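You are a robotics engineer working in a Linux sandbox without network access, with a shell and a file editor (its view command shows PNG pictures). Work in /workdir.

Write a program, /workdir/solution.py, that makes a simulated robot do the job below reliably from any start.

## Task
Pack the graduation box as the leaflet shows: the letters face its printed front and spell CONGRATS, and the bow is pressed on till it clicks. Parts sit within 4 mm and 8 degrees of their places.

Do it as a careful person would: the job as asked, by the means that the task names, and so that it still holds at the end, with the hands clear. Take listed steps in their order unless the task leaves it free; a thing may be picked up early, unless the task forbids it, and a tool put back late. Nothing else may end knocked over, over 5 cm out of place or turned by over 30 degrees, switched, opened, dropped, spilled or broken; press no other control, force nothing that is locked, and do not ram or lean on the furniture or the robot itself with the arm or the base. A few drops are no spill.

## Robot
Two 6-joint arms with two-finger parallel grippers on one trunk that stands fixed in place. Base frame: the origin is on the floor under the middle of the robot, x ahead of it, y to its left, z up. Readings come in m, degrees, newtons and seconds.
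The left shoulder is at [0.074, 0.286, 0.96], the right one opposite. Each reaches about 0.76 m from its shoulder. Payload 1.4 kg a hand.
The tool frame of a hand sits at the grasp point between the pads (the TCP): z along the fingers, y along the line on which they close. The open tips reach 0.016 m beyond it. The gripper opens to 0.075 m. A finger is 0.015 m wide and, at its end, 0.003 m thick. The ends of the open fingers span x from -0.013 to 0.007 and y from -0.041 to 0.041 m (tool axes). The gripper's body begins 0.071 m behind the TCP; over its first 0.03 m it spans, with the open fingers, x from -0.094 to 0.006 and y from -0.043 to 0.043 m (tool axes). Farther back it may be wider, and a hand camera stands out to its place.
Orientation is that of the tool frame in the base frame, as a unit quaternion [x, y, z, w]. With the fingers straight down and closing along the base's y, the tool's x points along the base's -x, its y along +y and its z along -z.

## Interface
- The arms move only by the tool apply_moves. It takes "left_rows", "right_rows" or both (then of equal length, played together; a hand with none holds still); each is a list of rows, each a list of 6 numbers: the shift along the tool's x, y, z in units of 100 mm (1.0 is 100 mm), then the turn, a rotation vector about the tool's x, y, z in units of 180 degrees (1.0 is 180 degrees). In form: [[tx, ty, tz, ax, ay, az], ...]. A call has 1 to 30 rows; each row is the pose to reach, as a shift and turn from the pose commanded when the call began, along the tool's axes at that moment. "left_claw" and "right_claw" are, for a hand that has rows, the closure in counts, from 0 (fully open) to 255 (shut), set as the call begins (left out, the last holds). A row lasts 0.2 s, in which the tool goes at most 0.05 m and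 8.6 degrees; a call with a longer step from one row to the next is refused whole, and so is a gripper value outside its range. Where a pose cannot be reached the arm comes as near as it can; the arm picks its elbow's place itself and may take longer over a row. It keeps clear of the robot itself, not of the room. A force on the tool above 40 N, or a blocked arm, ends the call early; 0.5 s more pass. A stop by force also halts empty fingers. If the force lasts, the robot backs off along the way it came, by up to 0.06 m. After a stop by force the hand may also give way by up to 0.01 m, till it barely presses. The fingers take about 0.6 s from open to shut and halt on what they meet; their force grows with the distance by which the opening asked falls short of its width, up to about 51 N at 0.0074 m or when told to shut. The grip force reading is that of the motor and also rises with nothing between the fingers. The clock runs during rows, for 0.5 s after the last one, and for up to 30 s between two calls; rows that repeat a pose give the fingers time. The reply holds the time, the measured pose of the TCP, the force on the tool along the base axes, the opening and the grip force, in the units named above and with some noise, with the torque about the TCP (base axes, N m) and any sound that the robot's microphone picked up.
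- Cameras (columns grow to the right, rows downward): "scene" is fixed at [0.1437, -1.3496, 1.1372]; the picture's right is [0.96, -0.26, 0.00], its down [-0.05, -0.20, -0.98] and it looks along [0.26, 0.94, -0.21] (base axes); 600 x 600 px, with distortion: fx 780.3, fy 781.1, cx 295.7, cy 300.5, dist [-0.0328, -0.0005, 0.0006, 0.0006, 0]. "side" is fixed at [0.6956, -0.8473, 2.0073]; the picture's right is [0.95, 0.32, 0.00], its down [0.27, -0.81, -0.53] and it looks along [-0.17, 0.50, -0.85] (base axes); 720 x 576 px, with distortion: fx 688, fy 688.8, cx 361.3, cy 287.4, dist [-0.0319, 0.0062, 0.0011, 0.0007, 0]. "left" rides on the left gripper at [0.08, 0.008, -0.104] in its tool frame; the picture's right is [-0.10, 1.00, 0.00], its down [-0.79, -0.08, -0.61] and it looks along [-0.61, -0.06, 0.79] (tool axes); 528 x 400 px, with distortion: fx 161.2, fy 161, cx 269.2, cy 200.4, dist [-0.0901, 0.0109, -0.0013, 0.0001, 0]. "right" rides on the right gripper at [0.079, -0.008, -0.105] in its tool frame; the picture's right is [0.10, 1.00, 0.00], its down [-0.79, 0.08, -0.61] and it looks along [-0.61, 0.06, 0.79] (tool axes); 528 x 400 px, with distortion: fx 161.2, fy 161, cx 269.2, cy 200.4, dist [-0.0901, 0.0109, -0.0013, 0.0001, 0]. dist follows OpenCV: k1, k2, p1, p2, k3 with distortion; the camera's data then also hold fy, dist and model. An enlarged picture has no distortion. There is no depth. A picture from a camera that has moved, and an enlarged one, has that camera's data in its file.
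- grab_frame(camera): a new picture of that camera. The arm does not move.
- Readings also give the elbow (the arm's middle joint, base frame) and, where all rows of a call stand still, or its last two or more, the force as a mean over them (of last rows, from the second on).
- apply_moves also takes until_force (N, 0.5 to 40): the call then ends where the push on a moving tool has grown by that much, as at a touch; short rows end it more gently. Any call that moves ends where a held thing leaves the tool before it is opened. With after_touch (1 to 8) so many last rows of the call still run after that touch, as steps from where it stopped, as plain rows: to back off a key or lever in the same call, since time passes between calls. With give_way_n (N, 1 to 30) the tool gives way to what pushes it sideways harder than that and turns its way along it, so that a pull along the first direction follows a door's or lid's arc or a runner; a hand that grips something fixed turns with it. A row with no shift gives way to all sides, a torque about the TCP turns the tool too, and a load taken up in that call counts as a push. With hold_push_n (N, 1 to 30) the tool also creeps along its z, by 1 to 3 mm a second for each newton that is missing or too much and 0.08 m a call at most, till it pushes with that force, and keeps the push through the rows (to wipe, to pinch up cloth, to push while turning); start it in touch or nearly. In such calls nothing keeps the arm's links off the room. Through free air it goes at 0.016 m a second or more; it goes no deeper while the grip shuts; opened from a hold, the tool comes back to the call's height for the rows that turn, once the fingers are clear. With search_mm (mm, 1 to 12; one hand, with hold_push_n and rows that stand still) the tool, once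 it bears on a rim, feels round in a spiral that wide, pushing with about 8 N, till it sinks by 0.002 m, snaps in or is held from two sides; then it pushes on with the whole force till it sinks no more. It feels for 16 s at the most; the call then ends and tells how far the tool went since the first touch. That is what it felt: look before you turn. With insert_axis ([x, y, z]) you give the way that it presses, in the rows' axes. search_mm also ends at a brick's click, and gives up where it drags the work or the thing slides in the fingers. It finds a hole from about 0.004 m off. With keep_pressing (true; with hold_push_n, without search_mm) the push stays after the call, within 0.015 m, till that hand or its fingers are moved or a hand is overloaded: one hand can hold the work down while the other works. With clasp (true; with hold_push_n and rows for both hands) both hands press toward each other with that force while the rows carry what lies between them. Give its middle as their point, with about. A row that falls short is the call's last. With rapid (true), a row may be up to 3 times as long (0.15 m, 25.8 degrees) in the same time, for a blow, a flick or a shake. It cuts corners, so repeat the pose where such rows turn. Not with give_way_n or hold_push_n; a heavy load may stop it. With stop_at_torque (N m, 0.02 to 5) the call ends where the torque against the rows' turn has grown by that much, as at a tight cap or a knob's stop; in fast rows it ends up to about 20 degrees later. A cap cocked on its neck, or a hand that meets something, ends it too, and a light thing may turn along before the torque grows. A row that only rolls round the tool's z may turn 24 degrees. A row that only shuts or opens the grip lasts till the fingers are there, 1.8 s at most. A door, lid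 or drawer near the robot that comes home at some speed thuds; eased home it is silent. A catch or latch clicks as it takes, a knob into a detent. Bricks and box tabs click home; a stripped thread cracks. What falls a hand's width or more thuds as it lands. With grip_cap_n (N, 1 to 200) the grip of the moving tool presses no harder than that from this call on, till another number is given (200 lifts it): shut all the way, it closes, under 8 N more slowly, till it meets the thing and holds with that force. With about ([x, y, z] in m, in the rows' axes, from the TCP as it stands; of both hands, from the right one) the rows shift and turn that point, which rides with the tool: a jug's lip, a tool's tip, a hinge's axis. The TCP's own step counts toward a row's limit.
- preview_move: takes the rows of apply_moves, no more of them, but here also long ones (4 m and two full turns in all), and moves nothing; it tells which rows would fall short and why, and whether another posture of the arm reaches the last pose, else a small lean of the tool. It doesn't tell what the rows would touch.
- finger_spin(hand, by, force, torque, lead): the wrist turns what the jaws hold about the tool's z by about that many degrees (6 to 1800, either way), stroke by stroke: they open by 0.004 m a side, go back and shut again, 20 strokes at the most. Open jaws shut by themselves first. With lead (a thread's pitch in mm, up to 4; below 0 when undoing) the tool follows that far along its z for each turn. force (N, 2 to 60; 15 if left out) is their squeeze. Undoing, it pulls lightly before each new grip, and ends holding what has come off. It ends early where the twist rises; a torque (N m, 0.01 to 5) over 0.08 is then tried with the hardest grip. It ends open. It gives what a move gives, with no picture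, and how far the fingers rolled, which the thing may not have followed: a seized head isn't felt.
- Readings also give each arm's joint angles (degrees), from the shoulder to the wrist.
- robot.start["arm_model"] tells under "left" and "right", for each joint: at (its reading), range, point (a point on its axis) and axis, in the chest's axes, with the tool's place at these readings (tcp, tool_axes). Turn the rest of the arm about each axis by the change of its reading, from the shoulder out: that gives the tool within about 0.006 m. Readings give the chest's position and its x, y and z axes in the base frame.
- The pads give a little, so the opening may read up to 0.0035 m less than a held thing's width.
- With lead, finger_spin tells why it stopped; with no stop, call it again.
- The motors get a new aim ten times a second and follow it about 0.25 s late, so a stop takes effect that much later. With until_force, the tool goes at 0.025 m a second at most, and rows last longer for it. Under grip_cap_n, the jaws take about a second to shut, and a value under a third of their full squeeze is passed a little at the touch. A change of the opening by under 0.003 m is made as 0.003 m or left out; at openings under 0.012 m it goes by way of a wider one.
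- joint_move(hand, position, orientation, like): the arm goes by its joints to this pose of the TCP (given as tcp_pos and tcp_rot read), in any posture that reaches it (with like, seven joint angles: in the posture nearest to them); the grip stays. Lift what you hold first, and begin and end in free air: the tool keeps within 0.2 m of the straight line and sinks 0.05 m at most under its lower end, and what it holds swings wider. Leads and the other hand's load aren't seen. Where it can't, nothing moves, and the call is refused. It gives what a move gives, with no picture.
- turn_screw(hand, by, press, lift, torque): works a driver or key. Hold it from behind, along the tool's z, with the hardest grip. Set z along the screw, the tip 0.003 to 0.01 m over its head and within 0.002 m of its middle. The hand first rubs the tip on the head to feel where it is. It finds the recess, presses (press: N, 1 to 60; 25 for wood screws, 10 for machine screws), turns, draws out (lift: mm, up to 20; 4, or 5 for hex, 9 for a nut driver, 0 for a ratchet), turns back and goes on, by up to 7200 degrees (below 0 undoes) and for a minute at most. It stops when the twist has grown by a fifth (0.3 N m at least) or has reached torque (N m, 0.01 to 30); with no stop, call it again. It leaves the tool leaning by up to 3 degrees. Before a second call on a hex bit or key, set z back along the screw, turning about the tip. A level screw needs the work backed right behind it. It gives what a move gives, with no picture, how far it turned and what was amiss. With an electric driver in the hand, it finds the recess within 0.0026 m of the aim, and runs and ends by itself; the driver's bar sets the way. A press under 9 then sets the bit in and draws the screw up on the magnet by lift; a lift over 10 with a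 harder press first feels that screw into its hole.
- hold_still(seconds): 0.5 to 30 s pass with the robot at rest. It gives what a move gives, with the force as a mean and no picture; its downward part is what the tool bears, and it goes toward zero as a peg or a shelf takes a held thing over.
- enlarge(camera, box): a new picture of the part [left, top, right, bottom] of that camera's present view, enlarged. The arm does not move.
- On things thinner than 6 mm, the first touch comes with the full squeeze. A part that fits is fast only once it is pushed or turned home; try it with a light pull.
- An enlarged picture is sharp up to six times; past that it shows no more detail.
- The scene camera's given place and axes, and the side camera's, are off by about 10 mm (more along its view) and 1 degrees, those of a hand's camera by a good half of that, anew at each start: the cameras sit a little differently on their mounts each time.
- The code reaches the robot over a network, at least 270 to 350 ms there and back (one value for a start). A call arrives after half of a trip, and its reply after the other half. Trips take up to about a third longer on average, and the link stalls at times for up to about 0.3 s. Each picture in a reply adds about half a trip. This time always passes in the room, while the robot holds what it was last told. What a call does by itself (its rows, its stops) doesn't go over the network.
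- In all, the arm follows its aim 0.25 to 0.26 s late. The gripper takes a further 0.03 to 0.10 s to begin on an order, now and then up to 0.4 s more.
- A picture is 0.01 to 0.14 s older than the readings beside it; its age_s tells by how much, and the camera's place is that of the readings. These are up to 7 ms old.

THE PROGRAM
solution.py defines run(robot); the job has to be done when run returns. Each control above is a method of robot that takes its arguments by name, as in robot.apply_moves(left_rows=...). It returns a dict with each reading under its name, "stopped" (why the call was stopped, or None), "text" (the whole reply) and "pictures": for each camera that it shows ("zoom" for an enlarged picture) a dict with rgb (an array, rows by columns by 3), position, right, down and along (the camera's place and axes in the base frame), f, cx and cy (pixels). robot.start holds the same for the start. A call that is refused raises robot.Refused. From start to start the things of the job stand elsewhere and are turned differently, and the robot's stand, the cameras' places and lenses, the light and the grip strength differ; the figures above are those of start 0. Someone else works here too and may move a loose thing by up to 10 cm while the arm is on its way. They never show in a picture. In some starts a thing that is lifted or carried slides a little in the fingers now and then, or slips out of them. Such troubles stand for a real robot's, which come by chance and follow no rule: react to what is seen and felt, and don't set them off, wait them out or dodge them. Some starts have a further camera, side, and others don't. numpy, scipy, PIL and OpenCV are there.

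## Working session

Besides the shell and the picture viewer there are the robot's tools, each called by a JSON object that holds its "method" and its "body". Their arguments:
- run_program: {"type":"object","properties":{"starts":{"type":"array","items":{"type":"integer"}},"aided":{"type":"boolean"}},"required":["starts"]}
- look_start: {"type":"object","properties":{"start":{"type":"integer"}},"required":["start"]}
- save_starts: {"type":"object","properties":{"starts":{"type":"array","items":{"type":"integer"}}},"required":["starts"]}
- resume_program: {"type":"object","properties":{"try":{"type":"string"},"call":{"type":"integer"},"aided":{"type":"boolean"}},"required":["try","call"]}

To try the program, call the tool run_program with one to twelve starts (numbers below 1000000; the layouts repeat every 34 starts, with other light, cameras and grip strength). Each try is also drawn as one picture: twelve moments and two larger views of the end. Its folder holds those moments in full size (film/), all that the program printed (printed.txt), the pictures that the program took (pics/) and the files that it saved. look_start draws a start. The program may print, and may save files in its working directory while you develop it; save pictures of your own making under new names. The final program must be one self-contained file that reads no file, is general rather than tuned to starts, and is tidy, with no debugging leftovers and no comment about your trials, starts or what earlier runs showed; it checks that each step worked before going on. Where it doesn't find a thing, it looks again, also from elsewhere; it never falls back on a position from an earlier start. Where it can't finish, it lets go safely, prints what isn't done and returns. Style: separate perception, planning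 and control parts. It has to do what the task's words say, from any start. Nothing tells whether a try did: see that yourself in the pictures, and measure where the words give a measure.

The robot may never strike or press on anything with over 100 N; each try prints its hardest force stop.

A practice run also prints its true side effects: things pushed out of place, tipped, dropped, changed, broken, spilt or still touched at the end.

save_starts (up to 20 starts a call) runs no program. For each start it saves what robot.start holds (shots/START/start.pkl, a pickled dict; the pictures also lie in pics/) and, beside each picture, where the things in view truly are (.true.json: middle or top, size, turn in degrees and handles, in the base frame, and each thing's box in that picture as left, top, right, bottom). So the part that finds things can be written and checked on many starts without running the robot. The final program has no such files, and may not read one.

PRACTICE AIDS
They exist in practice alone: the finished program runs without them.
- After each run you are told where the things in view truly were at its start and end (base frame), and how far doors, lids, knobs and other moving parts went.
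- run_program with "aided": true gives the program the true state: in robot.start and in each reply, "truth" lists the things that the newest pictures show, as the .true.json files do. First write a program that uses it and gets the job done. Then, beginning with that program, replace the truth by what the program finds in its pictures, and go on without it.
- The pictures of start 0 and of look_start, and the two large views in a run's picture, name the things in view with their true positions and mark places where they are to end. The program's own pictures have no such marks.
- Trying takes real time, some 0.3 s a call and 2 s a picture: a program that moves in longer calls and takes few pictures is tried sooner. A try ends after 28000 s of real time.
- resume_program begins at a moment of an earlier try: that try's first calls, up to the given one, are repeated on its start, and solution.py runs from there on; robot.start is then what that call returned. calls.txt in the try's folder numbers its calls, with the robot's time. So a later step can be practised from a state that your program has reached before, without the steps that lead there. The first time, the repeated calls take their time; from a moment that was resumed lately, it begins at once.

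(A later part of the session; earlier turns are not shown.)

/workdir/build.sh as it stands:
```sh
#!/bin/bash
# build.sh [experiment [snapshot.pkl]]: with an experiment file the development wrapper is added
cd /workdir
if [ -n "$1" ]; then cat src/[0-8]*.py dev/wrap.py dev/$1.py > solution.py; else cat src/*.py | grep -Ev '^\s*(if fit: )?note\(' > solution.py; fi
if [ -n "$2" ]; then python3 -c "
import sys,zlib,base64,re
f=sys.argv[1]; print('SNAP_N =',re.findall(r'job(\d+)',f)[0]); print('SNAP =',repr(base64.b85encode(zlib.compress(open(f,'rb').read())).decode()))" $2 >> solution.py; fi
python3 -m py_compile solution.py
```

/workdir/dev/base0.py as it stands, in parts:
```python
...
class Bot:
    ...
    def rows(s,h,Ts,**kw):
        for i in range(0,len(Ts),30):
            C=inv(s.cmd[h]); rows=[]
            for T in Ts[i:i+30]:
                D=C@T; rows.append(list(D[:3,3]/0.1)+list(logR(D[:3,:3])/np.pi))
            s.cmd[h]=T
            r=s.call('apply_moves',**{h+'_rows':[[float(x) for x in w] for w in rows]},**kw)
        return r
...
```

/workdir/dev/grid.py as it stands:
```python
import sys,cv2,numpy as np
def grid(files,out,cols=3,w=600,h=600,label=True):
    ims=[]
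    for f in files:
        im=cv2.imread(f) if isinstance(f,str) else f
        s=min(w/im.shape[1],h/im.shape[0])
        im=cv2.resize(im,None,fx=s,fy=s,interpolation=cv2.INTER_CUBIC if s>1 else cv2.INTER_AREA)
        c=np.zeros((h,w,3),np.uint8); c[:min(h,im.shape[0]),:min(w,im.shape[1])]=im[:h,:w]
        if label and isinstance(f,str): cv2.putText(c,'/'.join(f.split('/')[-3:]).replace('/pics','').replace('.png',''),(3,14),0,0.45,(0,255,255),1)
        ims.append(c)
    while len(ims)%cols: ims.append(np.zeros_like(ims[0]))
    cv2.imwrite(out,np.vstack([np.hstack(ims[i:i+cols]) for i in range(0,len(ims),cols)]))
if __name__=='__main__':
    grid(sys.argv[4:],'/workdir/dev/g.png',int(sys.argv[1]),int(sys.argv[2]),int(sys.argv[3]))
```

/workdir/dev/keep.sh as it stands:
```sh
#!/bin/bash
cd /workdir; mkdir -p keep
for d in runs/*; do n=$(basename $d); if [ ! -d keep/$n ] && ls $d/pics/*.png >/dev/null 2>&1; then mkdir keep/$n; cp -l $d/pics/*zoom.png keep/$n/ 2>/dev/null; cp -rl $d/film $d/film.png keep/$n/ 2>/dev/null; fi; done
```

{"method": "run_program", "body": {"starts": [104,105,108,109,110,112]}}

```text
start 104: the program ran to its end; ended at 1447 s after 884 calls; force stops 0; side effects: none; picture: runs/096_start104/film.png
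truly, at the start (base frame, m): graduation gift box middle [0.634, -0.003, 0.75], turned 73.0 degrees; card insert middle [0.733, -0.425, 0.754], turned 22.0 degrees; chocolate bite cake middle [0.527, 0.239, 0.757], turned 108.0 degrees; lemon bite cake middle [0.444, 0.358, 0.757], turned 125.0 degrees; red velvet bite cake middle [0.41, 0.181, 0.757], turned -19.0 degrees; lemon bite cake middle [0.44, 0.253, 0.757], turned 87.0 degrees; lemon bite cake middle [0.596, 0.327, 0.757], turned 127.0 degrees; red velvet bite cake middle [0.602, 0.469, 0.757], turned 39.0 degrees; lemon bite cake middle [0.479, 0.073, 0.757], turned -180.0 degrees; chocolate bite cake middle [0.468, 0.435, 0.757], turned 133.0 degrees; red letter pick middle [0.429, -0.283, 0.768], turned -96.0 degrees; orange letter pick middle [0.474, -0.338, 0.768], turned -96.0 degrees; yellow letter pick middle [0.44, -0.186, 0.768], turned -96.0 degrees; green letter pick middle [0.485, -0.241, 0.768], turned -96.0 degrees; teal letter pick middle [0.423, -0.332, 0.768], turned -96.0 degrees; blue letter pick middle [0.49, -0.192, 0.768], turned -96.0 degrees
truly, at the end (base frame, m): graduation gift box middle [0.476, -0.002, 0.75], turned 97.0 degrees; card insert middle [0.476, -0.002, 0.758], turned 97.0 degrees; chocolate bite cake middle [0.496, 0.089, 0.761], turned 72.0 degrees; lemon bite cake middle [0.433, 0.081, 0.761], turned 77.0 degrees; red velvet bite cake middle [0.44, 0.023, 0.761], turned -46.0 degrees; lemon bite cake middle [0.503, 0.032, 0.761], turned 120.0 degrees; lemon bite cake middle [0.519, -0.085, 0.761], turned 76.0 degrees; red velvet bite cake middle [0.511, -0.026, 0.761], turned -14.0 degrees; lemon bite cake middle [0.447, -0.035, 0.761], turned 179.0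 degrees; chocolate bite cake middle [0.455, -0.093, 0.761], turned 75.0 degrees; red letter pick middle [0.455, -0.093, 0.786], turned -82.0 degrees; orange letter pick middle [0.446, -0.035, 0.786], turned -83.0 degrees; yellow letter pick middle [0.439, 0.023, 0.786], turned -83.0 degrees; green letter pick middle [0.432, 0.081, 0.786], turned -82.0 degrees; teal letter pick middle [0.521, -0.085, 0.786], turned -83.0 degrees; blue letter pick middle [0.511, -0.026, 0.786], turned -83.0 degrees
[194] lost chocolate cake; [879] snap']; DONE

start 105: the program ran to its end; ended at 1582 s after 940 calls; force stops 0; side effects: none; picture: runs/096_start105/film.png
truly, at the start (base frame, m): graduation gift box middle [0.538, -0.024, 0.742], turned -86.0 degrees; card insert middle [0.673, -0.426, 0.747], turned -149.0 degrees; chocolate bite cake middle [0.688, 0.021, 0.75], turned -100.0 degrees; lemon bite cake middle [0.378, 0.496, 0.75], turned -88.0 degrees; red velvet bite cake middle [0.362, 0.048, 0.75], turned 63.0 degrees; lemon bite cake middle [0.683, 0.132, 0.75], turned 96.0 degrees; lemon bite cake middle [0.418, 0.285, 0.75], turned -112.0 degrees; red velvet bite cake middle [0.431, 0.378, 0.75], turned 80.0 degrees; lemon bite cake middle [0.449, 0.163, 0.75], turned 138.0 degrees; chocolate bite cake middle [0.556, 0.197, 0.75], turned 13.0 degrees; red letter pick middle [0.384, -0.328, 0.761], turned -92.0 degrees; orange letter pick middle [0.433, -0.378, 0.761], turned -92.0 degrees; yellow letter pick middle [0.389, -0.231, 0.761], turned -92.0 degrees; green letter pick middle [0.437, -0.281, 0.761], turned -92.0 degrees; teal letter pick middle [0.382, -0.376, 0.761], turned -92.0 degrees; blue letter pick middle [0.438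, -0.232, 0.761], turned -92.0 degrees
truly, at the end (base frame, m): graduation gift box middle [0.442, -0.021, 0.742], turned -74.0 degrees; card insert middle [0.442, -0.021, 0.751], turned -74.0 degrees; chocolate bite cake middle [0.435, -0.115, 0.753], turned -92.0 degrees; lemon bite cake middle [0.387, 0.055, 0.753], turned -143.0 degrees; red velvet bite cake middle [0.404, -0.001, 0.753], turned 79.0 degrees; lemon bite cake middle [0.419, -0.059, 0.753], turned 22.0 degrees; lemon bite cake middle [0.496, -0.096, 0.753], turned -156.0 degrees; red velvet bite cake middle [0.479, -0.04, 0.753], turned 24.0 degrees; lemon bite cake middle [0.464, 0.015, 0.753], turned 83.0 degrees; chocolate bite cake middle [0.448, 0.072, 0.753], turned -7.0 degrees; red letter pick middle [0.447, 0.072, 0.779], turned -74.0 degrees; orange letter pick middle [0.465, 0.015, 0.779], turned -74.0 degrees; yellow letter pick middle [0.48, -0.041, 0.779], turned -74.0 degrees; green letter pick middle [0.497, -0.097, 0.779], turned -74.0 degrees; teal letter pick middle [0.387, 0.056, 0.779], turned -74.0 degrees; blue letter pick middle [0.403, -0.002, 0.779], turned -74.0 degrees
[171] lost insert; [676] the held thing left th; [677] lost pick A; [935] snap']; DONE

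start 108: the program ran to its end; ended at 1625 s after 935 calls; force stops 0; side effects: none; picture: runs/096_start108/film.png
truly, at the start (base frame, m): graduation gift box middle [0.589, -0.055, 0.751], turned -111.0 degrees; card insert middle [0.619, -0.407, 0.756], turned 10.0 degrees; chocolate bite cake middle [0.595, 0.168, 0.758], turned -70.0 degrees; lemon bite cake middle [0.505, 0.316, 0.758], turned -97.0 degrees; red velvet bite cake middle [0.432, 0.402, 0.758], turned 172.0 degrees; lemon bite cake middle [0.407, 0.097, 0.758], turned 121.0 degrees; lemon bite cake middle [0.515, 0.196, 0.758], turned 86.0 degrees; red velvet bite cake middle [0.441, 0.512, 0.758], turned 126.0 degrees; lemon bite cake middle [0.417, -0.106, 0.758], turned 69.0 degrees; chocolate bite cake middle [0.421, 0.298, 0.758], turned 58.0 degrees; red letter pick middle [0.346, -0.34, 0.77], turned -91.0 degrees; orange letter pick middle [0.395, -0.389, 0.77], turned -91.0 degrees; yellow letter pick middle [0.347, -0.243, 0.77], turned -91.0 degrees; green letter pick middle [0.396, -0.292, 0.77], turned -91.0 degrees; teal letter pick middle [0.345, -0.388, 0.77], turned -91.0 degrees; blue letter pick middle [0.397, -0.244, 0.77], turned -91.0 degrees
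truly, at the end (base frame, m): graduation gift box middle [0.451, -0.052, 0.751], turned -87.0 degrees; card insert middle [0.45, -0.052, 0.76], turned 93.0 degrees; chocolate bite cake middle [0.423, -0.139, 0.762], turned -109.0 degrees; lemon bite cake middle [0.413, 0.032, 0.762], turned -155.0 degrees; red velvet bite cake middle [0.483, -0.078, 0.762], turned 116.0 degrees; lemon bite cake middle [0.488, -0.137, 0.762], turned 101.0 degrees; lemon bite cake middle [0.421, -0.082, 0.762], turned 116.0 degrees; red velvet bite cake middle [0.417, -0.024, 0.762], turned 70.0 degrees; lemon bite cake middle [0.481, -0.022, 0.762], turned 71.0 degrees; chocolate bite cake middle [0.477, 0.037, 0.762], turned 26.0 degrees; red letter pick middle [0.478, 0.038, 0.787], turned -86.0 degrees; orange letter pick middle [0.481, -0.023, 0.787], turned -87.0 degrees; yellow letter pick middle [0.482, -0.079, 0.787], turned -87.0 degrees; green letter pick middle [0.488, -0.136, 0.787], turned -87.0 degrees; teal letter pick middle [0.413, 0.032, 0.787], turned -87.0 degrees; blue letter pick middle [0.416, -0.024, 0.787], turned -87.0 degrees
[930] snap']; DONE

start 109: the program ran to its end; ended at 1611 s after 968 calls; force stops 0; side effects: none; picture: runs/096_start109/film.png
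truly, at the start (base frame, m): graduation gift box middle [0.636, -0.09, 0.744], turned 93.0 degrees; card insert middle [0.586, -0.448, 0.749], turned 79.0 degrees; chocolate bite cake middle [0.469, 0.032, 0.751], turned -59.0 degrees; lemon bite cake middle [0.398, 0.441, 0.751], turned -97.0 degrees; red velvet bite cake middle [0.371, 0.184, 0.751], turned -73.0 degrees; lemon bite cake middle [0.465, 0.123, 0.751], turned -55.0 degrees; lemon bite cake middle [0.372, -0.002, 0.751], turned 12.0 degrees; red velvet bite cake middle [0.37, 0.338, 0.751], turned 83.0 degrees; lemon bite cake middle [0.443, 0.245, 0.751], turned -69.0 degrees; chocolate bite cake middle [0.442, 0.354, 0.751], turned -180.0 degrees; red letter pick middle [0.396, -0.321, 0.763], turned -87.0 degrees; orange letter pick middle [0.45, -0.368, 0.763], turned -87.0 degrees; yellow letter pick middle [0.39, -0.222, 0.763], turned -87.0 degrees; green letter pick middle [0.445, -0.269, 0.763], turned -87.0 degrees; teal letter pick middle [0.398, -0.371, 0.763], turned -87.0 degrees; blue letter pick middle [0.442, -0.219, 0.763], turned -87.0 degrees
truly, at the end (base frame, m): graduation gift box middle [0.5, -0.028, 0.744], turned 117.0 degrees; card insert middle [0.501, -0.027, 0.753], turned 117.0 degrees; chocolate bite cake middle [0.511, -0.122, 0.755], turned -53.0 degrees; lemon bite cake middle [0.57, -0.093, 0.755], turned -159.0 degrees; red velvet bite cake middle [0.544, -0.04, 0.755], turned -100.0 degrees; lemon bite cake middle [0.431, 0.038, 0.755], turned -56.0 degrees; lemon bite cake middle [0.485, -0.069, 0.755], turned 2.0 degrees; red velvet bite cake middle [0.458, -0.016, 0.755], turned 50.0 degrees; lemon bite cake middle [0.517, 0.015, 0.755], turned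 -130.0 degrees; chocolate bite cake middle [0.489, 0.067, 0.755], turned 129.0 degrees; red letter pick middle [0.511, -0.12, 0.781], turned -63.0 degrees; orange letter pick middle [0.485, -0.07, 0.781], turned -64.0 degrees; yellow letter pick middle [0.458, -0.015, 0.781], turned -64.0 degrees; green letter pick middle [0.431, 0.037, 0.781], turned -63.0 degrees; teal letter pick middle [0.57, -0.094, 0.781], turned -63.0 degrees; blue letter pick middle [0.544, -0.04, 0.781], turned -63.0 degrees
[963] snap']; DONE

start 110: the program ran to its end; ended at 1542 s after 889 calls; force stops 0; side effects: none; picture: runs/096_start110/film.png
truly, at the start (base frame, m): graduation gift box middle [0.585, -0.077, 0.754], turned -97.0 degrees; card insert middle [0.67, -0.402, 0.758], turned 97.0 degrees; chocolate bite cake middle [0.44, 0.011, 0.761], turned -55.0 degrees; lemon bite cake middle [0.348, 0.346, 0.761], turned -133.0 degrees; red velvet bite cake middle [0.468, 0.341, 0.761], turned 91.0 degrees; lemon bite cake middle [0.353, 0.033, 0.761], turned -147.0 degrees; lemon bite cake middle [0.412, 0.263, 0.761], turned -1.0 degrees; red velvet bite cake middle [0.511, 0.453, 0.761], turned -20.0 degrees; lemon bite cake middle [0.402, 0.114, 0.761], turned -101.0 degrees; chocolate bite cake middle [0.36, 0.192, 0.761], turned 31.0 degrees; red letter pick middle [0.39, -0.377, 0.772], turned -102.0 degrees; orange letter pick middle [0.429, -0.435, 0.772], turned -102.0 degrees; yellow letter pick middle [0.411, -0.281, 0.772], turned -102.0 degrees; green letter pick middle [0.45, -0.339, 0.772], turned -102.0 degrees; teal letter pick middle [0.379, -0.425, 0.772], turned -102.0 degrees; blue letter pick middle [0.46, -0.292, 0.772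], turned -102.0 degrees
truly, at the end (base frame, m): graduation gift box middle [0.428, -0.081, 0.754], turned -86.0 degrees; card insert middle [0.428, -0.08, 0.762], turned 94.0 degrees; chocolate bite cake middle [0.455, 0.01, 0.765], turned -66.0 degrees; lemon bite cake middle [0.391, 0.005, 0.765], turned 161.0 degrees; red velvet bite cake middle [0.395, -0.053, 0.765], turned 26.0 degrees; lemon bite cake middle [0.457, -0.05, 0.765], turned -155.0 degrees; lemon bite cake middle [0.397, -0.112, 0.765], turned -5.0 degrees; red velvet bite cake middle [0.462, -0.108, 0.765], turned -63.0 degrees; lemon bite cake middle [0.466, -0.166, 0.765], turned -123.0 degrees; chocolate bite cake middle [0.401, -0.17, 0.765], turned 26.0 degrees; red letter pick middle [0.454, 0.011, 0.79], turned -87.0 degrees; orange letter pick middle [0.456, -0.05, 0.79], turned -86.0 degrees; yellow letter pick middle [0.461, -0.109, 0.79], turned -86.0 degrees; green letter pick middle [0.467, -0.166, 0.79], turned -86.0 degrees; teal letter pick middle [0.391, 0.004, 0.79], turned -86.0 degrees; blue letter pick middle [0.395, -0.054, 0.79], turned -86.0 degrees
[884] snap']; DONE

start 112: the program ran to its end; ended at 1565 s after 887 calls; force stops 0; side effects: none; picture: runs/096_start112/film.png
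truly, at the start (base frame, m): graduation gift box middle [0.601, -0.027, 0.757], turned -112.0 degrees; card insert middle [0.724, -0.341, 0.762], turned 163.0 degrees; chocolate bite cake middle [0.389, 0.073, 0.765], turned -2.0 degrees; lemon bite cake middle [0.419, 0.403, 0.765], turned -52.0 degrees; red velvet bite cake middle [0.431, 0.489, 0.765], turned 13.0 degrees; lemon bite cake middle [0.424, 0.317, 0.765], turned 2.0 degrees; lemon bite cake middle [0.635, 0.217, 0.765], turned 158.0 degrees; red velvet bite cake middle [0.506, 0.387, 0.765], turned -16.0 degrees; lemon bite cake middle [0.521, 0.246, 0.765], turned -47.0 degrees; chocolate bite cake middle [0.419, 0.165, 0.765], turned -49.0 degrees; red letter pick middle [0.422, -0.329, 0.777], turned -99.0 degrees; orange letter pick middle [0.468, -0.388, 0.777], turned -99.0 degrees; yellow letter pick middle [0.439, -0.227, 0.777], turned -99.0 degrees; green letter pick middle [0.483, -0.286, 0.777], turned -99.0 degrees; teal letter pick middle [0.415, -0.38, 0.777], turned -99.0 degrees; blue letter pick middle [0.491, -0.235, 0.777], turned -99.0 degrees
truly, at the end (base frame, m): graduation gift box middle [0.466, -0.026, 0.757], turned -77.0 degrees; card insert middle [0.466, -0.026, 0.766], turned -77.0 degrees; chocolate bite cake middle [0.477, 0.071, 0.769], turned -18.0 degrees; lemon bite cake middle [0.492, 0.011, 0.769], turned -69.0 degrees; red velvet bite cake middle [0.425, -0.003, 0.769], turned -55.0 degrees; lemon bite cake middle [0.412, 0.058, 0.769], turned -9.0 degrees; lemon bite cake middle [0.44, -0.063, 0.769], turned 67.0 degrees; red velvet bite cake middle [0.506, -0.049, 0.769], turned -70.0 degrees; lemon bite cake middle [0.52, -0.109, 0.769], turned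 -68.0 degrees; chocolate bite cake middle [0.455, -0.124, 0.769], turned -54.0 degrees; red letter pick middle [0.479, 0.072, 0.795], turned -77.0 degrees; orange letter pick middle [0.492, 0.012, 0.795], turned -77.0 degrees; yellow letter pick middle [0.505, -0.049, 0.795], turned -77.0 degrees; green letter pick middle [0.519, -0.109, 0.795], turned -76.0 degrees; teal letter pick middle [0.412, 0.058, 0.795], turned -77.0 degrees; blue letter pick middle [0.424, -0.004, 0.795], turned -77.0 degrees
[178] the held thing left th; [178] lost insert; [882] snap']; DONE
```

```bash
cd /workdir && cp -r src src_bak_096 && ./build.sh && wc solution.py && grep -n "note(\|print(\|open(\|pickle\|TODO\|debug" solution.py; python3 -m pyflakes solution.py 2>/dev/null | head; cp solution.py keep/final_097.py; grep -n '#' solution.py | head -80
```

```text
  2914  17101 146751 solution.py
2149:        self.note(robot.start)
2153:    def note(self, reply):
2190:            self.note(self.robot.apply_moves(**options))
2206:            self.note(self.robot.joint_move(hand=self.side, position=origin(pose).tolist(),
2913:            print(f"Stopped, because {trouble}.")
2914:    print("Not done: " + ", ".join(name for name, _ in job.to_do) + "." if job.to_do else "The box is packed.")
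48:# ======================================================================================
49:# Geometry. Poses are 4 x 4 matrices, or stacks of them.
50:# ======================================================================================
178:# ======================================================================================
179:# The robot's model
180:# ======================================================================================
184:# The turn of all joints that bends the elbow and draws the hand straight towards the shoulder.
193:# Sections of a finger in the tool frame (mm): z, x of its back, x of its front, inner y, outer y.
316:# ======================================================================================
317:# The parts. Sizes are in mm for the full-size kit; all of them follow one measured scale.
318:# A part's frame stands on its foot, with x along its long side. The box is printed on -y.
319:# ======================================================================================
321:# As the leaflet shows them: the back row, then the front row, each from the left.
405:    # A small part may fall over. It is then found by a patch of its tint: its radius and the height of its middle.
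410:    # The room that it takes, as upright columns: x, y, half length, half width, rounding, top.
557:    # It is held best by its flat sides, where the lines of icing end.
657:    # The discs with dark letters have the colours of the cakes and the insert, so their outline is not enough.
701:        # The tip counts threefold, since little else tells how far the stick has swung towards the camera.
769:        # The clear knob shows only from above, and only where the ribbon is behind it.
806:# ======================================================================================
807:# Perception: pictures, edges and the fitting of known shapes
808:# ======================================================================================
822:    # Shade makes a colour purer, and sheen makes it somewhat paler.
1154:# ======================================================================================
1155:# Perception: calibration of both arms on the box
1156:# ======================================================================================
1161:    # Joint offsets, sag, camera mount, drift, backlash and tilt of the shoulder, as in Kinematics.
1261:# ======================================================================================
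1262:# Perception: what stands where
1263:# ======================================================================================
1596:# ======================================================================================
1597:# Planning
1598:# ======================================================================================
1659:# ======================================================================================
1660:# Planning: grasps, moves and paths
1661:# ======================================================================================
2004:        # If the box faces away, the row that is filled first stands between the camera and the other row.
2112:# ======================================================================================
2113:# Control
2114:# ======================================================================================
2426:            # The force grows slowly with the depth, so less of it is asked for after each touch.
2597:# ======================================================================================
2598:# The job
2599:# ======================================================================================
2879:            # The hardest first, while other cakes are still free to hand it over in.
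```

View /workdir/runs/096_start105/film.png

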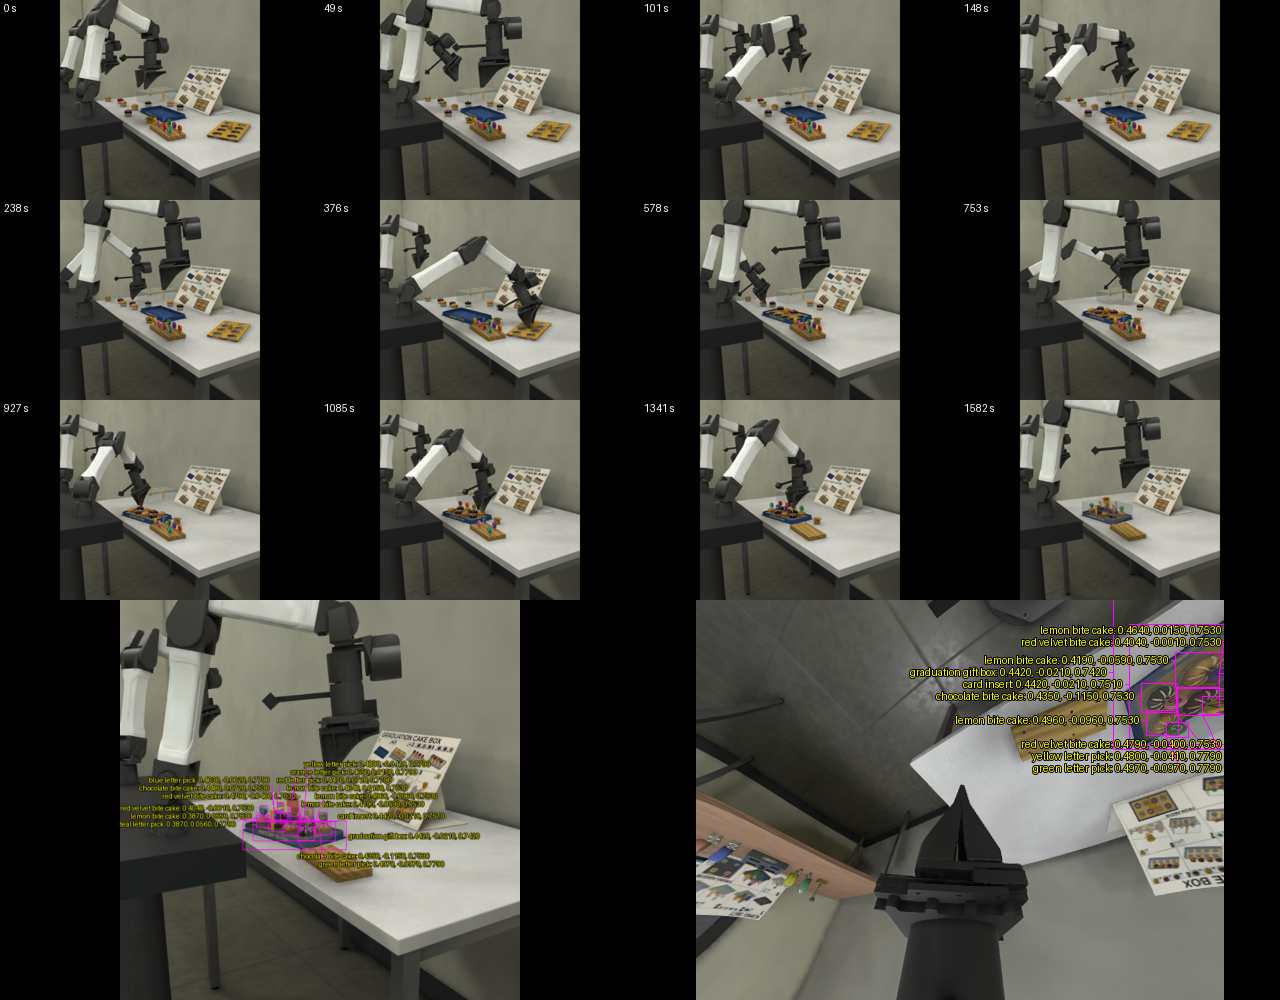

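{"method": "run_program", "body": {"starts": [113,114,115,116,117,118,121,122]}}

```text
start 113: the program ran to its end; ended at 1543 s after 903 calls; force stops 0; side effects: none; picture: runs/097_start113/film.png
truly, at the start (base frame, m): graduation gift box middle [0.597, -0.038, 0.752], turned -79.0 degrees; card insert middle [0.698, -0.374, 0.757], turned 3.0 degrees; chocolate bite cake middle [0.422, 0.196, 0.76], turned 11.0 degrees; lemon bite cake middle [0.393, 0.433, 0.76], turned 26.0 degrees; red velvet bite cake middle [0.361, 0.122, 0.76], turned -37.0 degrees; lemon bite cake middle [0.463, 0.007, 0.76], turned -176.0 degrees; lemon bite cake middle [0.387, 0.361, 0.76], turned 176.0 degrees; red velvet bite cake middle [0.495, 0.549, 0.76], turned -92.0 degrees; lemon bite cake middle [0.399, -0.075, 0.76], turned -148.0 degrees; chocolate bite cake middle [0.353, 0.533, 0.76], turned -29.0 degrees; red letter pick middle [0.359, -0.323, 0.771], turned -76.0 degrees; orange letter pick middle [0.419, -0.358, 0.771], turned -76.0 degrees; yellow letter pick middle [0.335, -0.229, 0.771], turned -76.0 degrees; green letter pick middle [0.396, -0.264, 0.771], turned -76.0 degrees; teal letter pick middle [0.371, -0.37, 0.771], turned -76.0 degrees; blue letter pick middle [0.384, -0.217, 0.771], turned -76.0 degrees
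truly, at the end (base frame, m): graduation gift box middle [0.442, -0.039, 0.752], turned -55.0 degrees; card insert middle [0.442, -0.039, 0.761], turned -56.0 degrees; chocolate bite cake middle [0.463, -0.128, 0.763], turned -48.0 degrees; lemon bite cake middle [0.433, -0.082, 0.763], turned -46.0 degrees; red velvet bite cake middle [0.4, -0.033, 0.763], turned -63.0 degrees; lemon bite cake middle [0.516, -0.094, 0.763], turned 159.0 degrees; lemon bite cake middle [0.366, 0.015, 0.763], turned 102.0 degrees; red velvet bite cake middle [0.484, -0.046, 0.763], turned -153.0 degrees; lemon bite cake middle [0.451, 0.002, 0.763], turned -168.0 degrees; chocolate bite cake middle [0.418, 0.05, 0.763], turned -93.0 degrees; red letter pick middle [0.418, 0.05, 0.789], turned -55.0 degrees; orange letter pick middle [0.451, 0.002, 0.789], turned -56.0 degrees; yellow letter pick middle [0.484, -0.047, 0.789], turned -56.0 degrees; green letter pick middle [0.516, -0.092, 0.789], turned -56.0 degrees; teal letter pick middle [0.366, 0.014, 0.789], turned -55.0 degrees; blue letter pick middle [0.399, -0.034, 0.789], turned -55.0 degrees
The box is packed.

start 114: the program ran to its end; ended at 1406 s after 796 calls; force stops 0; side effects: none; picture: runs/097_start114/film.png
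truly, at the start (base frame, m): graduation gift box middle [0.423, -0.09, 0.752], turned -93.0 degrees; card insert middle [0.598, -0.406, 0.757], turned -8.0 degrees; chocolate bite cake middle [0.313, 0.147, 0.76], turned -104.0 degrees; lemon bite cake middle [0.283, 0.466, 0.76], turned 104.0 degrees; red velvet bite cake middle [0.226, -0.186, 0.76], turned 102.0 degrees; lemon bite cake middle [0.288, 0.065, 0.76], turned 174.0 degrees; lemon bite cake middle [0.242, 0.283, 0.76], turned 19.0 degrees; red velvet bite cake middle [0.276, 0.354, 0.76], turned -10.0 degrees; lemon bite cake middle [0.559, -0.056, 0.76], turned 84.0 degrees; chocolate bite cake middle [0.386, 0.393, 0.76], turned 8.0 degrees; red letter pick middle [0.266, -0.42, 0.772], turned -118.0 degrees; orange letter pick middle [0.289, -0.491, 0.772], turned -118.0 degrees; yellow letter pick middle [0.314, -0.329, 0.772], turned -118.0 degrees; green letter pick middle [0.338, -0.4, 0.772], turned -118.0 degrees; teal letter pick middle [0.242, -0.466, 0.772], turned -118.0 degrees; blue letter pick middle [0.362, -0.354, 0.772], turned -118.0 degrees
truly, at the end (base frame, m): graduation gift box middle [0.423, -0.09, 0.752], turned -93.0 degrees; card insert middle [0.422, -0.09, 0.761], turned 86.0 degrees; chocolate bite cake middle [0.462, 0.001, 0.764], turned -115.0 degrees; lemon bite cake middle [0.395, 0.003, 0.764], turned 20.0 degrees; red velvet bite cake middle [0.453, -0.123, 0.764], turned 66.0 degrees; lemon bite cake middle [0.457, -0.062, 0.764], turned 154.0 degrees; lemon bite cake middle [0.388, -0.117, 0.764], turned 79.0 degrees; red velvet bite cake middle [0.39, -0.057, 0.764], turned -116.0 degrees; lemon bite cake middle [0.449, -0.184, 0.764], turned 108.0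 degrees; chocolate bite cake middle [0.383, -0.18, 0.764], turned -71.0 degrees; red letter pick middle [0.462, 0.002, 0.791], turned -93.0 degrees; orange letter pick middle [0.456, -0.062, 0.791], turned -94.0 degrees; yellow letter pick middle [0.453, -0.123, 0.791], turned -93.0 degrees; green letter pick middle [0.45, -0.184, 0.791], turned -94.0 degrees; teal letter pick middle [0.394, 0.004, 0.791], turned -92.0 degrees; blue letter pick middle [0.39, -0.057, 0.791], turned -93.0 degrees
The box is packed.

start 115: the program ran to its end; ended at 1360 s after 799 calls; force stops 0; side effects: none; picture: runs/097_start115/film.png
truly, at the start (base frame, m): graduation gift box middle [0.441, -0.05, 0.757], turned -87.0 degrees; card insert middle [0.515, -0.44, 0.762], turned -52.0 degrees; chocolate bite cake middle [0.381, 0.313, 0.764], turned -121.0 degrees; lemon bite cake middle [0.281, 0.464, 0.764], turned -143.0 degrees; red velvet bite cake middle [0.307, 0.103, 0.764], turned -80.0 degrees; lemon bite cake middle [0.293, 0.191, 0.764], turned -11.0 degrees; lemon bite cake middle [0.264, 0.35, 0.764], turned 25.0 degrees; red velvet bite cake middle [0.364, 0.413, 0.764], turned 3.0 degrees; lemon bite cake middle [0.575, -0.014, 0.764], turned 165.0 degrees; chocolate bite cake middle [0.518, 0.155, 0.764], turned -26.0 degrees; red letter pick middle [0.282, -0.32, 0.775], turned -103.0 degrees; orange letter pick middle [0.319, -0.377, 0.775], turned -103.0 degrees; yellow letter pick middle [0.303, -0.225, 0.775], turned -103.0 degrees; green letter pick middle [0.341, -0.283, 0.775], turned -103.0 degrees; teal letter pick middle [0.27, -0.366, 0.775], turned -103.0 degrees; blue letter pick middle [0.351, -0.237, 0.775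], turned -103.0 degrees
truly, at the end (base frame, m): graduation gift box middle [0.441, -0.05, 0.757], turned -87.0 degrees; card insert middle [0.441, -0.05, 0.765], turned -87.0 degrees; chocolate bite cake middle [0.468, 0.038, 0.768], turned -157.0 degrees; lemon bite cake middle [0.471, -0.02, 0.768], turned 162.0 degrees; red velvet bite cake middle [0.475, -0.076, 0.768], turned -155.0 degrees; lemon bite cake middle [0.478, -0.134, 0.768], turned -7.0 degrees; lemon bite cake middle [0.406, 0.035, 0.768], turned -20.0 degrees; red velvet bite cake middle [0.407, -0.023, 0.768], turned -65.0 degrees; lemon bite cake middle [0.411, -0.08, 0.768], turned -169.0 degrees; chocolate bite cake middle [0.415, -0.136, 0.768], turned -64.0 degrees; red letter pick middle [0.469, 0.037, 0.793], turned -87.0 degrees; orange letter pick middle [0.471, -0.02, 0.793], turned -87.0 degrees; yellow letter pick middle [0.475, -0.077, 0.793], turned -87.0 degrees; green letter pick middle [0.477, -0.135, 0.793], turned -87.0 degrees; teal letter pick middle [0.407, 0.035, 0.793], turned -87.0 degrees; blue letter pick middle [0.409, -0.023, 0.793], turned -87.0 degrees
The box is packed.

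start 116: the program ran to its end; ended at 1689 s after 1013 calls; force stops 0; side effects: none; picture: runs/097_start116/film.png
truly, at the start (base frame, m): graduation gift box middle [0.543, -0.024, 0.751], turned -93.0 degrees; card insert middle [0.727, -0.397, 0.756], turned -22.0 degrees; chocolate bite cake middle [0.554, 0.35, 0.758], turned 71.0 degrees; lemon bite cake middle [0.405, 0.376, 0.758], turned 9.0 degrees; red velvet bite cake middle [0.394, 0.128, 0.758], turned -142.0 degrees; lemon bite cake middle [0.5, 0.265, 0.758], turned -178.0 degrees; lemon bite cake middle [0.55, 0.433, 0.758], turned -88.0 degrees; red velvet bite cake middle [0.405, 0.227, 0.758], turned -50.0 degrees; lemon bite cake middle [0.454, 0.459, 0.758], turned -169.0 degrees; chocolate bite cake middle [0.4, 0.054, 0.758], turned -24.0 degrees; red letter pick middle [0.39, -0.331, 0.77], turned -77.0 degrees; orange letter pick middle [0.452, -0.367, 0.77], turned -77.0 degrees; yellow letter pick middle [0.367, -0.234, 0.77], turned -77.0 degrees; green letter pick middle [0.429, -0.271, 0.77], turned -77.0 degrees; teal letter pick middle [0.402, -0.379, 0.77], turned -77.0 degrees; blue letter pick middle [0.418, -0.222, 0.77], turned -77.0 degrees
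truly, at the end (base frame, m): graduation gift box middle [0.448, -0.022, 0.751], turned -80.0 degrees; card insert middle [0.447, -0.022, 0.759], turned 100.0 degrees; chocolate bite cake middle [0.43, -0.115, 0.762], turned 32.0 degrees; lemon bite cake middle [0.4, 0.06, 0.762], turned -58.0 degrees; red velvet bite cake middle [0.483, -0.045, 0.762], turned -163.0 degrees; lemon bite cake middle [0.419, -0.056, 0.762], turned -177.0 degrees; lemon bite cake middle [0.493, -0.103, 0.762], turned -162.0 degrees; red velvet bite cake middle [0.409, 0.003, 0.762], turned -58.0 degrees; lemon bite cake middle [0.474, 0.012, 0.762], turned 167.0 degrees; chocolate bite cake middle [0.465, 0.072, 0.762], turned -14.0 degrees; red letter pick middle [0.467, 0.072, 0.788], turned -80.0 degrees; orange letter pick middle [0.475, 0.012, 0.788], turned -81.0 degrees; yellow letter pick middle [0.484, -0.046, 0.788], turned -80.0 degrees; green letter pick middle [0.494, -0.103, 0.788], turned -80.0 degrees; teal letter pick middle [0.399, 0.06, 0.788], turned -81.0 degrees; blue letter pick middle [0.409, 0.003, 0.788], turned -80.0 degrees
The box is packed.

start 117: the program ran to its end; ended at 1559 s after 926 calls; force stops 0; side effects: none; picture: runs/097_start117/film.png
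truly, at the start (base frame, m): graduation gift box middle [0.586, 0.038, 0.746], turned -88.0 degrees; card insert middle [0.778, -0.282, 0.751], turned -6.0 degrees; chocolate bite cake middle [0.388, 0.257, 0.753], turned -68.0 degrees; lemon bite cake middle [0.447, 0.129, 0.753], turned -11.0 degrees; red velvet bite cake middle [0.365, 0.447, 0.753], turned -167.0 degrees; lemon bite cake middle [0.469, 0.244, 0.753], turned -55.0 degrees; lemon bite cake middle [0.397, 0.351, 0.753], turned -156.0 degrees; red velvet bite cake middle [0.471, 0.402, 0.753], turned 146.0 degrees; lemon bite cake middle [0.718, 0.11, 0.753], turned 128.0 degrees; chocolate bite cake middle [0.422, 0.035, 0.753], turned -172.0 degrees; red letter pick middle [0.475, -0.329, 0.765], turned -103.0 degrees; orange letter pick middle [0.514, -0.388, 0.765], turned -103.0 degrees; yellow letter pick middle [0.497, -0.233, 0.765], turned -103.0 degrees; green letter pick middle [0.536, -0.293, 0.765], turned -103.0 degrees; teal letter pick middle [0.464, -0.377, 0.765], turned -103.0 degrees; blue letter pick middle [0.547, -0.245, 0.765], turned -103.0 degrees
truly, at the end (base frame, m): graduation gift box middle [0.47, -0.048, 0.746], turned -87.0 degrees; card insert middle [0.471, -0.048, 0.754], turned 93.0 degrees; chocolate bite cake middle [0.497, 0.042, 0.757], turned -111.0 degrees; lemon bite cake middle [0.502, -0.017, 0.757], turned 25.0 degrees; red velvet bite cake middle [0.504, -0.075, 0.757], turned 116.0 degrees; lemon bite cake middle [0.433, 0.037, 0.757], turned -109.0 degrees; lemon bite cake middle [0.507, -0.135, 0.757], turned 146.0 degrees; red velvet bite cake middle [0.436, -0.022, 0.757], turned 66.0 degrees; lemon bite cake middle [0.44, -0.08, 0.757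], turned 160.0 degrees; chocolate bite cake middle [0.443, -0.137, 0.757], turned 161.0 degrees; red letter pick middle [0.497, 0.042, 0.782], turned -87.0 degrees; orange letter pick middle [0.503, -0.017, 0.783], turned -87.0 degrees; yellow letter pick middle [0.504, -0.076, 0.783], turned -87.0 degrees; green letter pick middle [0.507, -0.136, 0.782], turned -87.0 degrees; teal letter pick middle [0.434, 0.037, 0.783], turned -87.0 degrees; blue letter pick middle [0.437, -0.021, 0.783], turned -87.0 degrees
The box is packed.

start 118: the program ran to its end; ended at 1926 s after 1079 calls; force stops 0; side effects: none; picture: runs/097_start118/film.png
truly, at the start (base frame, m): graduation gift box middle [0.583, 0.023, 0.749], turned -82.0 degrees; card insert middle [0.646, -0.3, 0.754], turned 57.0 degrees; chocolate bite cake middle [0.336, 0.098, 0.756], turned 31.0 degrees; lemon bite cake middle [0.325, 0.535, 0.756], turned 176.0 degrees; red velvet bite cake middle [0.415, 0.178, 0.756], turned -74.0 degrees; lemon bite cake middle [0.426, 0.362, 0.756], turned 47.0 degrees; lemon bite cake middle [0.433, 0.255, 0.756], turned 42.0 degrees; red velvet bite cake middle [0.336, 0.418, 0.756], turned -47.0 degrees; lemon bite cake middle [0.434, 0.091, 0.756], turned 10.0 degrees; chocolate bite cake middle [0.353, 0.287, 0.756], turned 38.0 degrees; red letter pick middle [0.407, -0.314, 0.768], turned -76.0 degrees; orange letter pick middle [0.47, -0.35, 0.768], turned -76.0 degrees; yellow letter pick middle [0.382, -0.216, 0.768], turned -76.0 degrees; green letter pick middle [0.445, -0.252, 0.768], turned -76.0 degrees; teal letter pick middle [0.42, -0.363, 0.768], turned -76.0 degrees; blue letter pick middle [0.433, -0.203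, 0.768], turned -76.0 degrees
truly, at the end (base frame, m): graduation gift box middle [0.43, -0.011, 0.749], turned -83.0 degrees; card insert middle [0.43, -0.011, 0.758], turned 97.0 degrees; chocolate bite cake middle [0.407, -0.105, 0.76], turned 29.0 degrees; lemon bite cake middle [0.385, 0.074, 0.76], turned 75.0 degrees; red velvet bite cake middle [0.393, 0.014, 0.76], turned -107.0 degrees; lemon bite cake middle [0.46, 0.023, 0.76], turned 31.0 degrees; lemon bite cake middle [0.473, -0.097, 0.76], turned 16.0 degrees; red velvet bite cake middle [0.466, -0.036, 0.76], turned -105.0 degrees; lemon bite cake middle [0.402, -0.043, 0.76], turned -2.0 degrees; chocolate bite cake middle [0.451, 0.084, 0.76], turned -15.0 degrees; red letter pick middle [0.452, 0.085, 0.786], turned -84.0 degrees; orange letter pick middle [0.46, 0.024, 0.786], turned -83.0 degrees; yellow letter pick middle [0.466, -0.036, 0.786], turned -83.0 degrees; green letter pick middle [0.474, -0.096, 0.786], turned -82.0 degrees; teal letter pick middle [0.385, 0.074, 0.786], turned -83.0 degrees; blue letter pick middle [0.392, 0.014, 0.786], turned -82.0 degrees
The box is packed.

start 121: the program ran to its end; ended at 1672 s after 983 calls; force stops 0; side effects: none; picture: runs/097_start121/film.png
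truly, at the start (base frame, m): graduation gift box middle [0.607, 0.054, 0.746], turned -88.0 degrees; card insert middle [0.655, -0.239, 0.751], turned -86.0 degrees; chocolate bite cake middle [0.496, 0.406, 0.754], turned -90.0 degrees; lemon bite cake middle [0.421, 0.144, 0.754], turned 78.0 degrees; red velvet bite cake middle [0.42, 0.258, 0.754], turned 133.0 degrees; lemon bite cake middle [0.447, 0.562, 0.754], turned -12.0 degrees; lemon bite cake middle [0.432, 0.337, 0.754], turned -15.0 degrees; red velvet bite cake middle [0.442, 0.469, 0.754], turned -13.0 degrees; lemon bite cake middle [0.522, 0.248, 0.754], turned -14.0 degrees; chocolate bite cake middle [0.597, 0.249, 0.754], turned 3.0 degrees; red letter pick middle [0.479, -0.254, 0.766], turned -84.0 degrees; orange letter pick middle [0.537, -0.299, 0.766], turned -84.0 degrees; yellow letter pick middle [0.468, -0.154, 0.766], turned -84.0 degrees; green letter pick middle [0.526, -0.199, 0.766], turned -84.0 degrees; teal letter pick middle [0.484, -0.305, 0.766], turned -84.0 degrees; blue letter pick middle [0.521, -0.148, 0.766], turned -84.0 degrees
truly, at the end (base frame, m): graduation gift box middle [0.493, 0.056, 0.746], turned -87.0 degrees; card insert middle [0.493, 0.057, 0.755], turned -88.0 degrees; chocolate bite cake middle [0.521, 0.149, 0.758], turned -153.0 degrees; lemon bite cake middle [0.529, -0.032, 0.758], turned 65.0 degrees; red velvet bite cake middle [0.459, 0.086, 0.758], turned 115.0 degrees; lemon bite cake middle [0.46, 0.026, 0.758], turned -65.0 degrees; lemon bite cake middle [0.525, 0.088, 0.758], turned -20.0 degrees; red velvet bite cake middle [0.527, 0.027, 0.758], turned -64.0 degrees; lemon bite cake middle [0.457, 0.147, 0.758], turned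 -50.0 degrees; chocolate bite cake middle [0.463, -0.034, 0.758], turned -18.0 degrees; red letter pick middle [0.523, 0.149, 0.784], turned -87.0 degrees; orange letter pick middle [0.524, 0.087, 0.784], turned -87.0 degrees; yellow letter pick middle [0.526, 0.028, 0.784], turned -87.0 degrees; green letter pick middle [0.529, -0.032, 0.784], turned -87.0 degrees; teal letter pick middle [0.456, 0.147, 0.784], turned -86.0 degrees; blue letter pick middle [0.458, 0.085, 0.784], turned -87.0 degrees
The box is packed.

start 122: the program ran to its end; ended at 1636 s after 877 calls; force stops 0; side effects: none; picture: runs/097_start122/film.png
truly, at the start (base frame, m): graduation gift box middle [0.427, -0.047, 0.753], turned -87.0 degrees; card insert middle [0.561, -0.383, 0.758], turned -73.0 degrees; chocolate bite cake middle [0.269, 0.018, 0.76], turned -87.0 degrees; lemon bite cake middle [0.345, 0.285, 0.76], turned 58.0 degrees; red velvet bite cake middle [0.263, -0.213, 0.76], turned 52.0 degrees; lemon bite cake middle [0.429, 0.15, 0.76], turned -14.0 degrees; lemon bite cake middle [0.254, 0.431, 0.76], turned -52.0 degrees; red velvet bite cake middle [0.32, 0.13, 0.76], turned -62.0 degrees; lemon bite cake middle [0.239, 0.094, 0.76], turned 132.0 degrees; chocolate bite cake middle [0.221, 0.277, 0.76], turned 124.0 degrees; red letter pick middle [0.35, -0.367, 0.772], turned -94.0 degrees; orange letter pick middle [0.399, -0.422, 0.772], turned -94.0 degrees; yellow letter pick middle [0.357, -0.266, 0.772], turned -94.0 degrees; green letter pick middle [0.406, -0.32, 0.772], turned -94.0 degrees; teal letter pick middle [0.346, -0.418, 0.772], turned -94.0 degrees; blue letter pick middle [0.409, -0.27, 0.772], turned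 -94.0 degrees
truly, at the end (base frame, m): graduation gift box middle [0.427, -0.047, 0.753], turned -87.0 degrees; card insert middle [0.426, -0.047, 0.761], turned -87.0 degrees; chocolate bite cake middle [0.454, 0.045, 0.764], turned -61.0 degrees; lemon bite cake middle [0.388, 0.043, 0.764], turned 29.0 degrees; red velvet bite cake middle [0.46, -0.076, 0.764], turned 25.0 degrees; lemon bite cake middle [0.464, -0.137, 0.764], turned -18.0 degrees; lemon bite cake middle [0.396, -0.079, 0.764], turned -49.0 degrees; red velvet bite cake middle [0.39, -0.018, 0.764], turned -64.0 degrees; lemon bite cake middle [0.458, -0.015, 0.764], turned -155.0 degrees; chocolate bite cake middle [0.398, -0.138, 0.764], turned 26.0 degrees; red letter pick middle [0.454, 0.046, 0.791], turned -87.0 degrees; orange letter pick middle [0.457, -0.015, 0.791], turned -86.0 degrees; yellow letter pick middle [0.46, -0.076, 0.791], turned -87.0 degrees; green letter pick middle [0.464, -0.135, 0.791], turned -86.0 degrees; teal letter pick middle [0.389, 0.042, 0.791], turned -86.0 degrees; blue letter pick middle [0.39, -0.018, 0.791], turned -86.0 degrees
The box is packed.
```

```bash
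cd /workdir && bash dev/keep.sh; for s in 113 114 115 116 117 118 121 122; do d=runs/097_start$s; echo $d $(ls $d) $(ls $d/pics 2>/dev/null | wc -l); grep -ci "snap\|click" $d/calls.txt; done; ls runs/097_start122/film; ls runs/097_start122/pics | tail -12; tail -12 runs/097_start122/calls.txt | cut -c1-250; cat dev/pp.py
```

```text
runs/097_start113 calls.txt film film.png pics printed.txt solution.py 592
0
runs/097_start114 calls.txt film film.png pics printed.txt solution.py 572
0
runs/097_start115 calls.txt film film.png pics printed.txt solution.py 562
0
runs/097_start116 calls.txt film film.png pics printed.txt solution.py 690
0
runs/097_start117 calls.txt film film.png pics printed.txt solution.py 624
0
runs/097_start118 calls.txt film film.png pics printed.txt solution.py 754
0
runs/097_start121 calls.txt film film.png pics printed.txt solution.py 688
0
runs/097_start122 calls.txt film film.png pics printed.txt solution.py 604
0
00_0s.png
01_57s.png
02_105s.png
03_180s.png
04_254s.png
05_395s.png
06_545s.png
07_790s.png
08_927s.png
09_1142s.png
10_1334s.png
11_1636s.png
914_zoom.json
914_zoom.png
917_zoom.json
917_zoom.png
920_zoom.json
920_zoom.png
924_zoom.json
924_zoom.png
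926_zoom.json
926_zoom.png
930_zoom.json
930_zoom.png
866 1611.8 s apply_moves
867 1613.1 s apply_moves
868 1613.5 s enlarge
869 1615.8 s apply_moves
870 1617.8 s apply_moves
871 1619.7 s apply_moves
872 1621.6 s apply_moves
873 1623.5 s apply_moves
874 1626.0 s apply_moves
875 1628.5 s apply_moves
876 1629.7 s joint_move
877 1635.6 s apply_moves
# pp.py run start t0 t1 step : the program's pictures between two robot times
import sys,glob,os,cv2,numpy as np
from grid import grid
n,st,t0,t1,step=map(int,sys.argv[1:6]); d='/workdir/runs/%03d_start%d'%(n,st)
calls=[l.split() for l in open(d+'/calls.txt')]; en=[(int(c[0]),float(c[1])) for c in calls if c[3]=='enlarge']
F=sorted(glob.glob(d.replace('/runs/','/keep/')+'/*_zoom.png'),key=lambda f:int(os.path.basename(f).split('_')[0]))[-len(en):]
ims=[]
for (c,t),f in [x for x in zip(en,F) if t0<=x[0][1]<=t1][::step]:
    im=cv2.imread(f); cv2.putText(im,'%d %ds'%(c,t),(3,24),0,0.9,(0,255,255),2); ims.append(im)
print(len(en),len(F),len(ims)); grid(ims[:48],'/workdir/dev/g.png',*((8,238,180) if len(ims)>15 else (5,380,288)))
```

```bash
cd /workdir && cat > dev/ends.py <<'E'
# ends.py run start... : last pictures of the program and the last film frame
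import sys,glob,os,cv2,numpy as np
n=int(sys.argv[1]); rows=[]
for st in sys.argv[2:]:
    d='/workdir/runs/%03d_start%s'%(n,st)
    F=sorted(glob.glob(d+'/pics/*_zoom.png'),key=lambda f:int(os.path.basename(f).split('_')[0]))
    ims=[cv2.resize(cv2.imread(F[k]),(330,250)) for k in (-1,)]
    f=cv2.imread(sorted(glob.glob(d+'/film/*.png'))[-1]); h,w=f.shape[:2]
    hsv=cv2.cvtColor(f,cv2.COLOR_BGR2HSV); m=((hsv[...,0]>100)&(hsv[...,0]<125)&(hsv[...,1]>110)&(hsv[...,2]>30)).astype(np.float32)
    b=cv2.blur(m,(61,15)); y,x=np.unravel_index(b.argmax(),b.shape)
    c=cv2.getRectSubPix(f,(186,94),(float(x),float(y-15))); ims.append(cv2.resize(c,(495,250),interpolation=cv2.INTER_CUBIC))
    r=np.hstack(ims); cv2.putText(r,st,(3,24),0,0.9,(0,255,255),2); rows.append(r)
if len(rows)%2: rows.append(rows[0]*0)
cv2.imwrite('/workdir/dev/g.png',np.vstack([np.hstack(rows[i:i+2]) for i in range(0,len(rows),2)]))
E
python3 dev/ends.py 97 113 114 115 116 117 118 121 122; sed -n '/def press_bow/,$p' src/70_job.py | head -90; grep -n "def " src/70_job.py
```

```text
8:    def __init__(self, robot):
18:    def park(self, arm):
21:    def calibrate(self):
46:    def look_about(self, side, offset=(0, 0)):
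54:    def read_scene(self):
61:    def survey(self):
76:    def hand(self, side):
83:    def seat(self, base, x, y, z, depth):
87:    def persist(self, step, *arguments):
103:    def mend(self, trouble):
111:    def call_roll(self, spot):
121:    def find_again(self, thing, was_unseen):
135:    def transfer(self, thing, move):
147:    def unload(self):
154:    def bring(self, thing, seat):
167:    def ease(self, thing, seat):
172:    def rake(self, thing):
186:    def free(self, thing):
193:    def tow(self, insert, seat):
199:    def draw_box(self):
214:    def place(self, thing, seat):
219:    def restore(self):
225:    def try_placing(self, thing, seat):
230:    def crooked_letters(self):
246:    def straighten_letters(self):
260:    def clicked(self):
263:    def fasten(self, bow, seat):
270:    def line_box(self):
276:    def fill_box(self):
285:    def spell(self):
297:    def cover(self):
301:    def adorn(self):
304:    def pack(self):
309:    def stand_clear(self):
```

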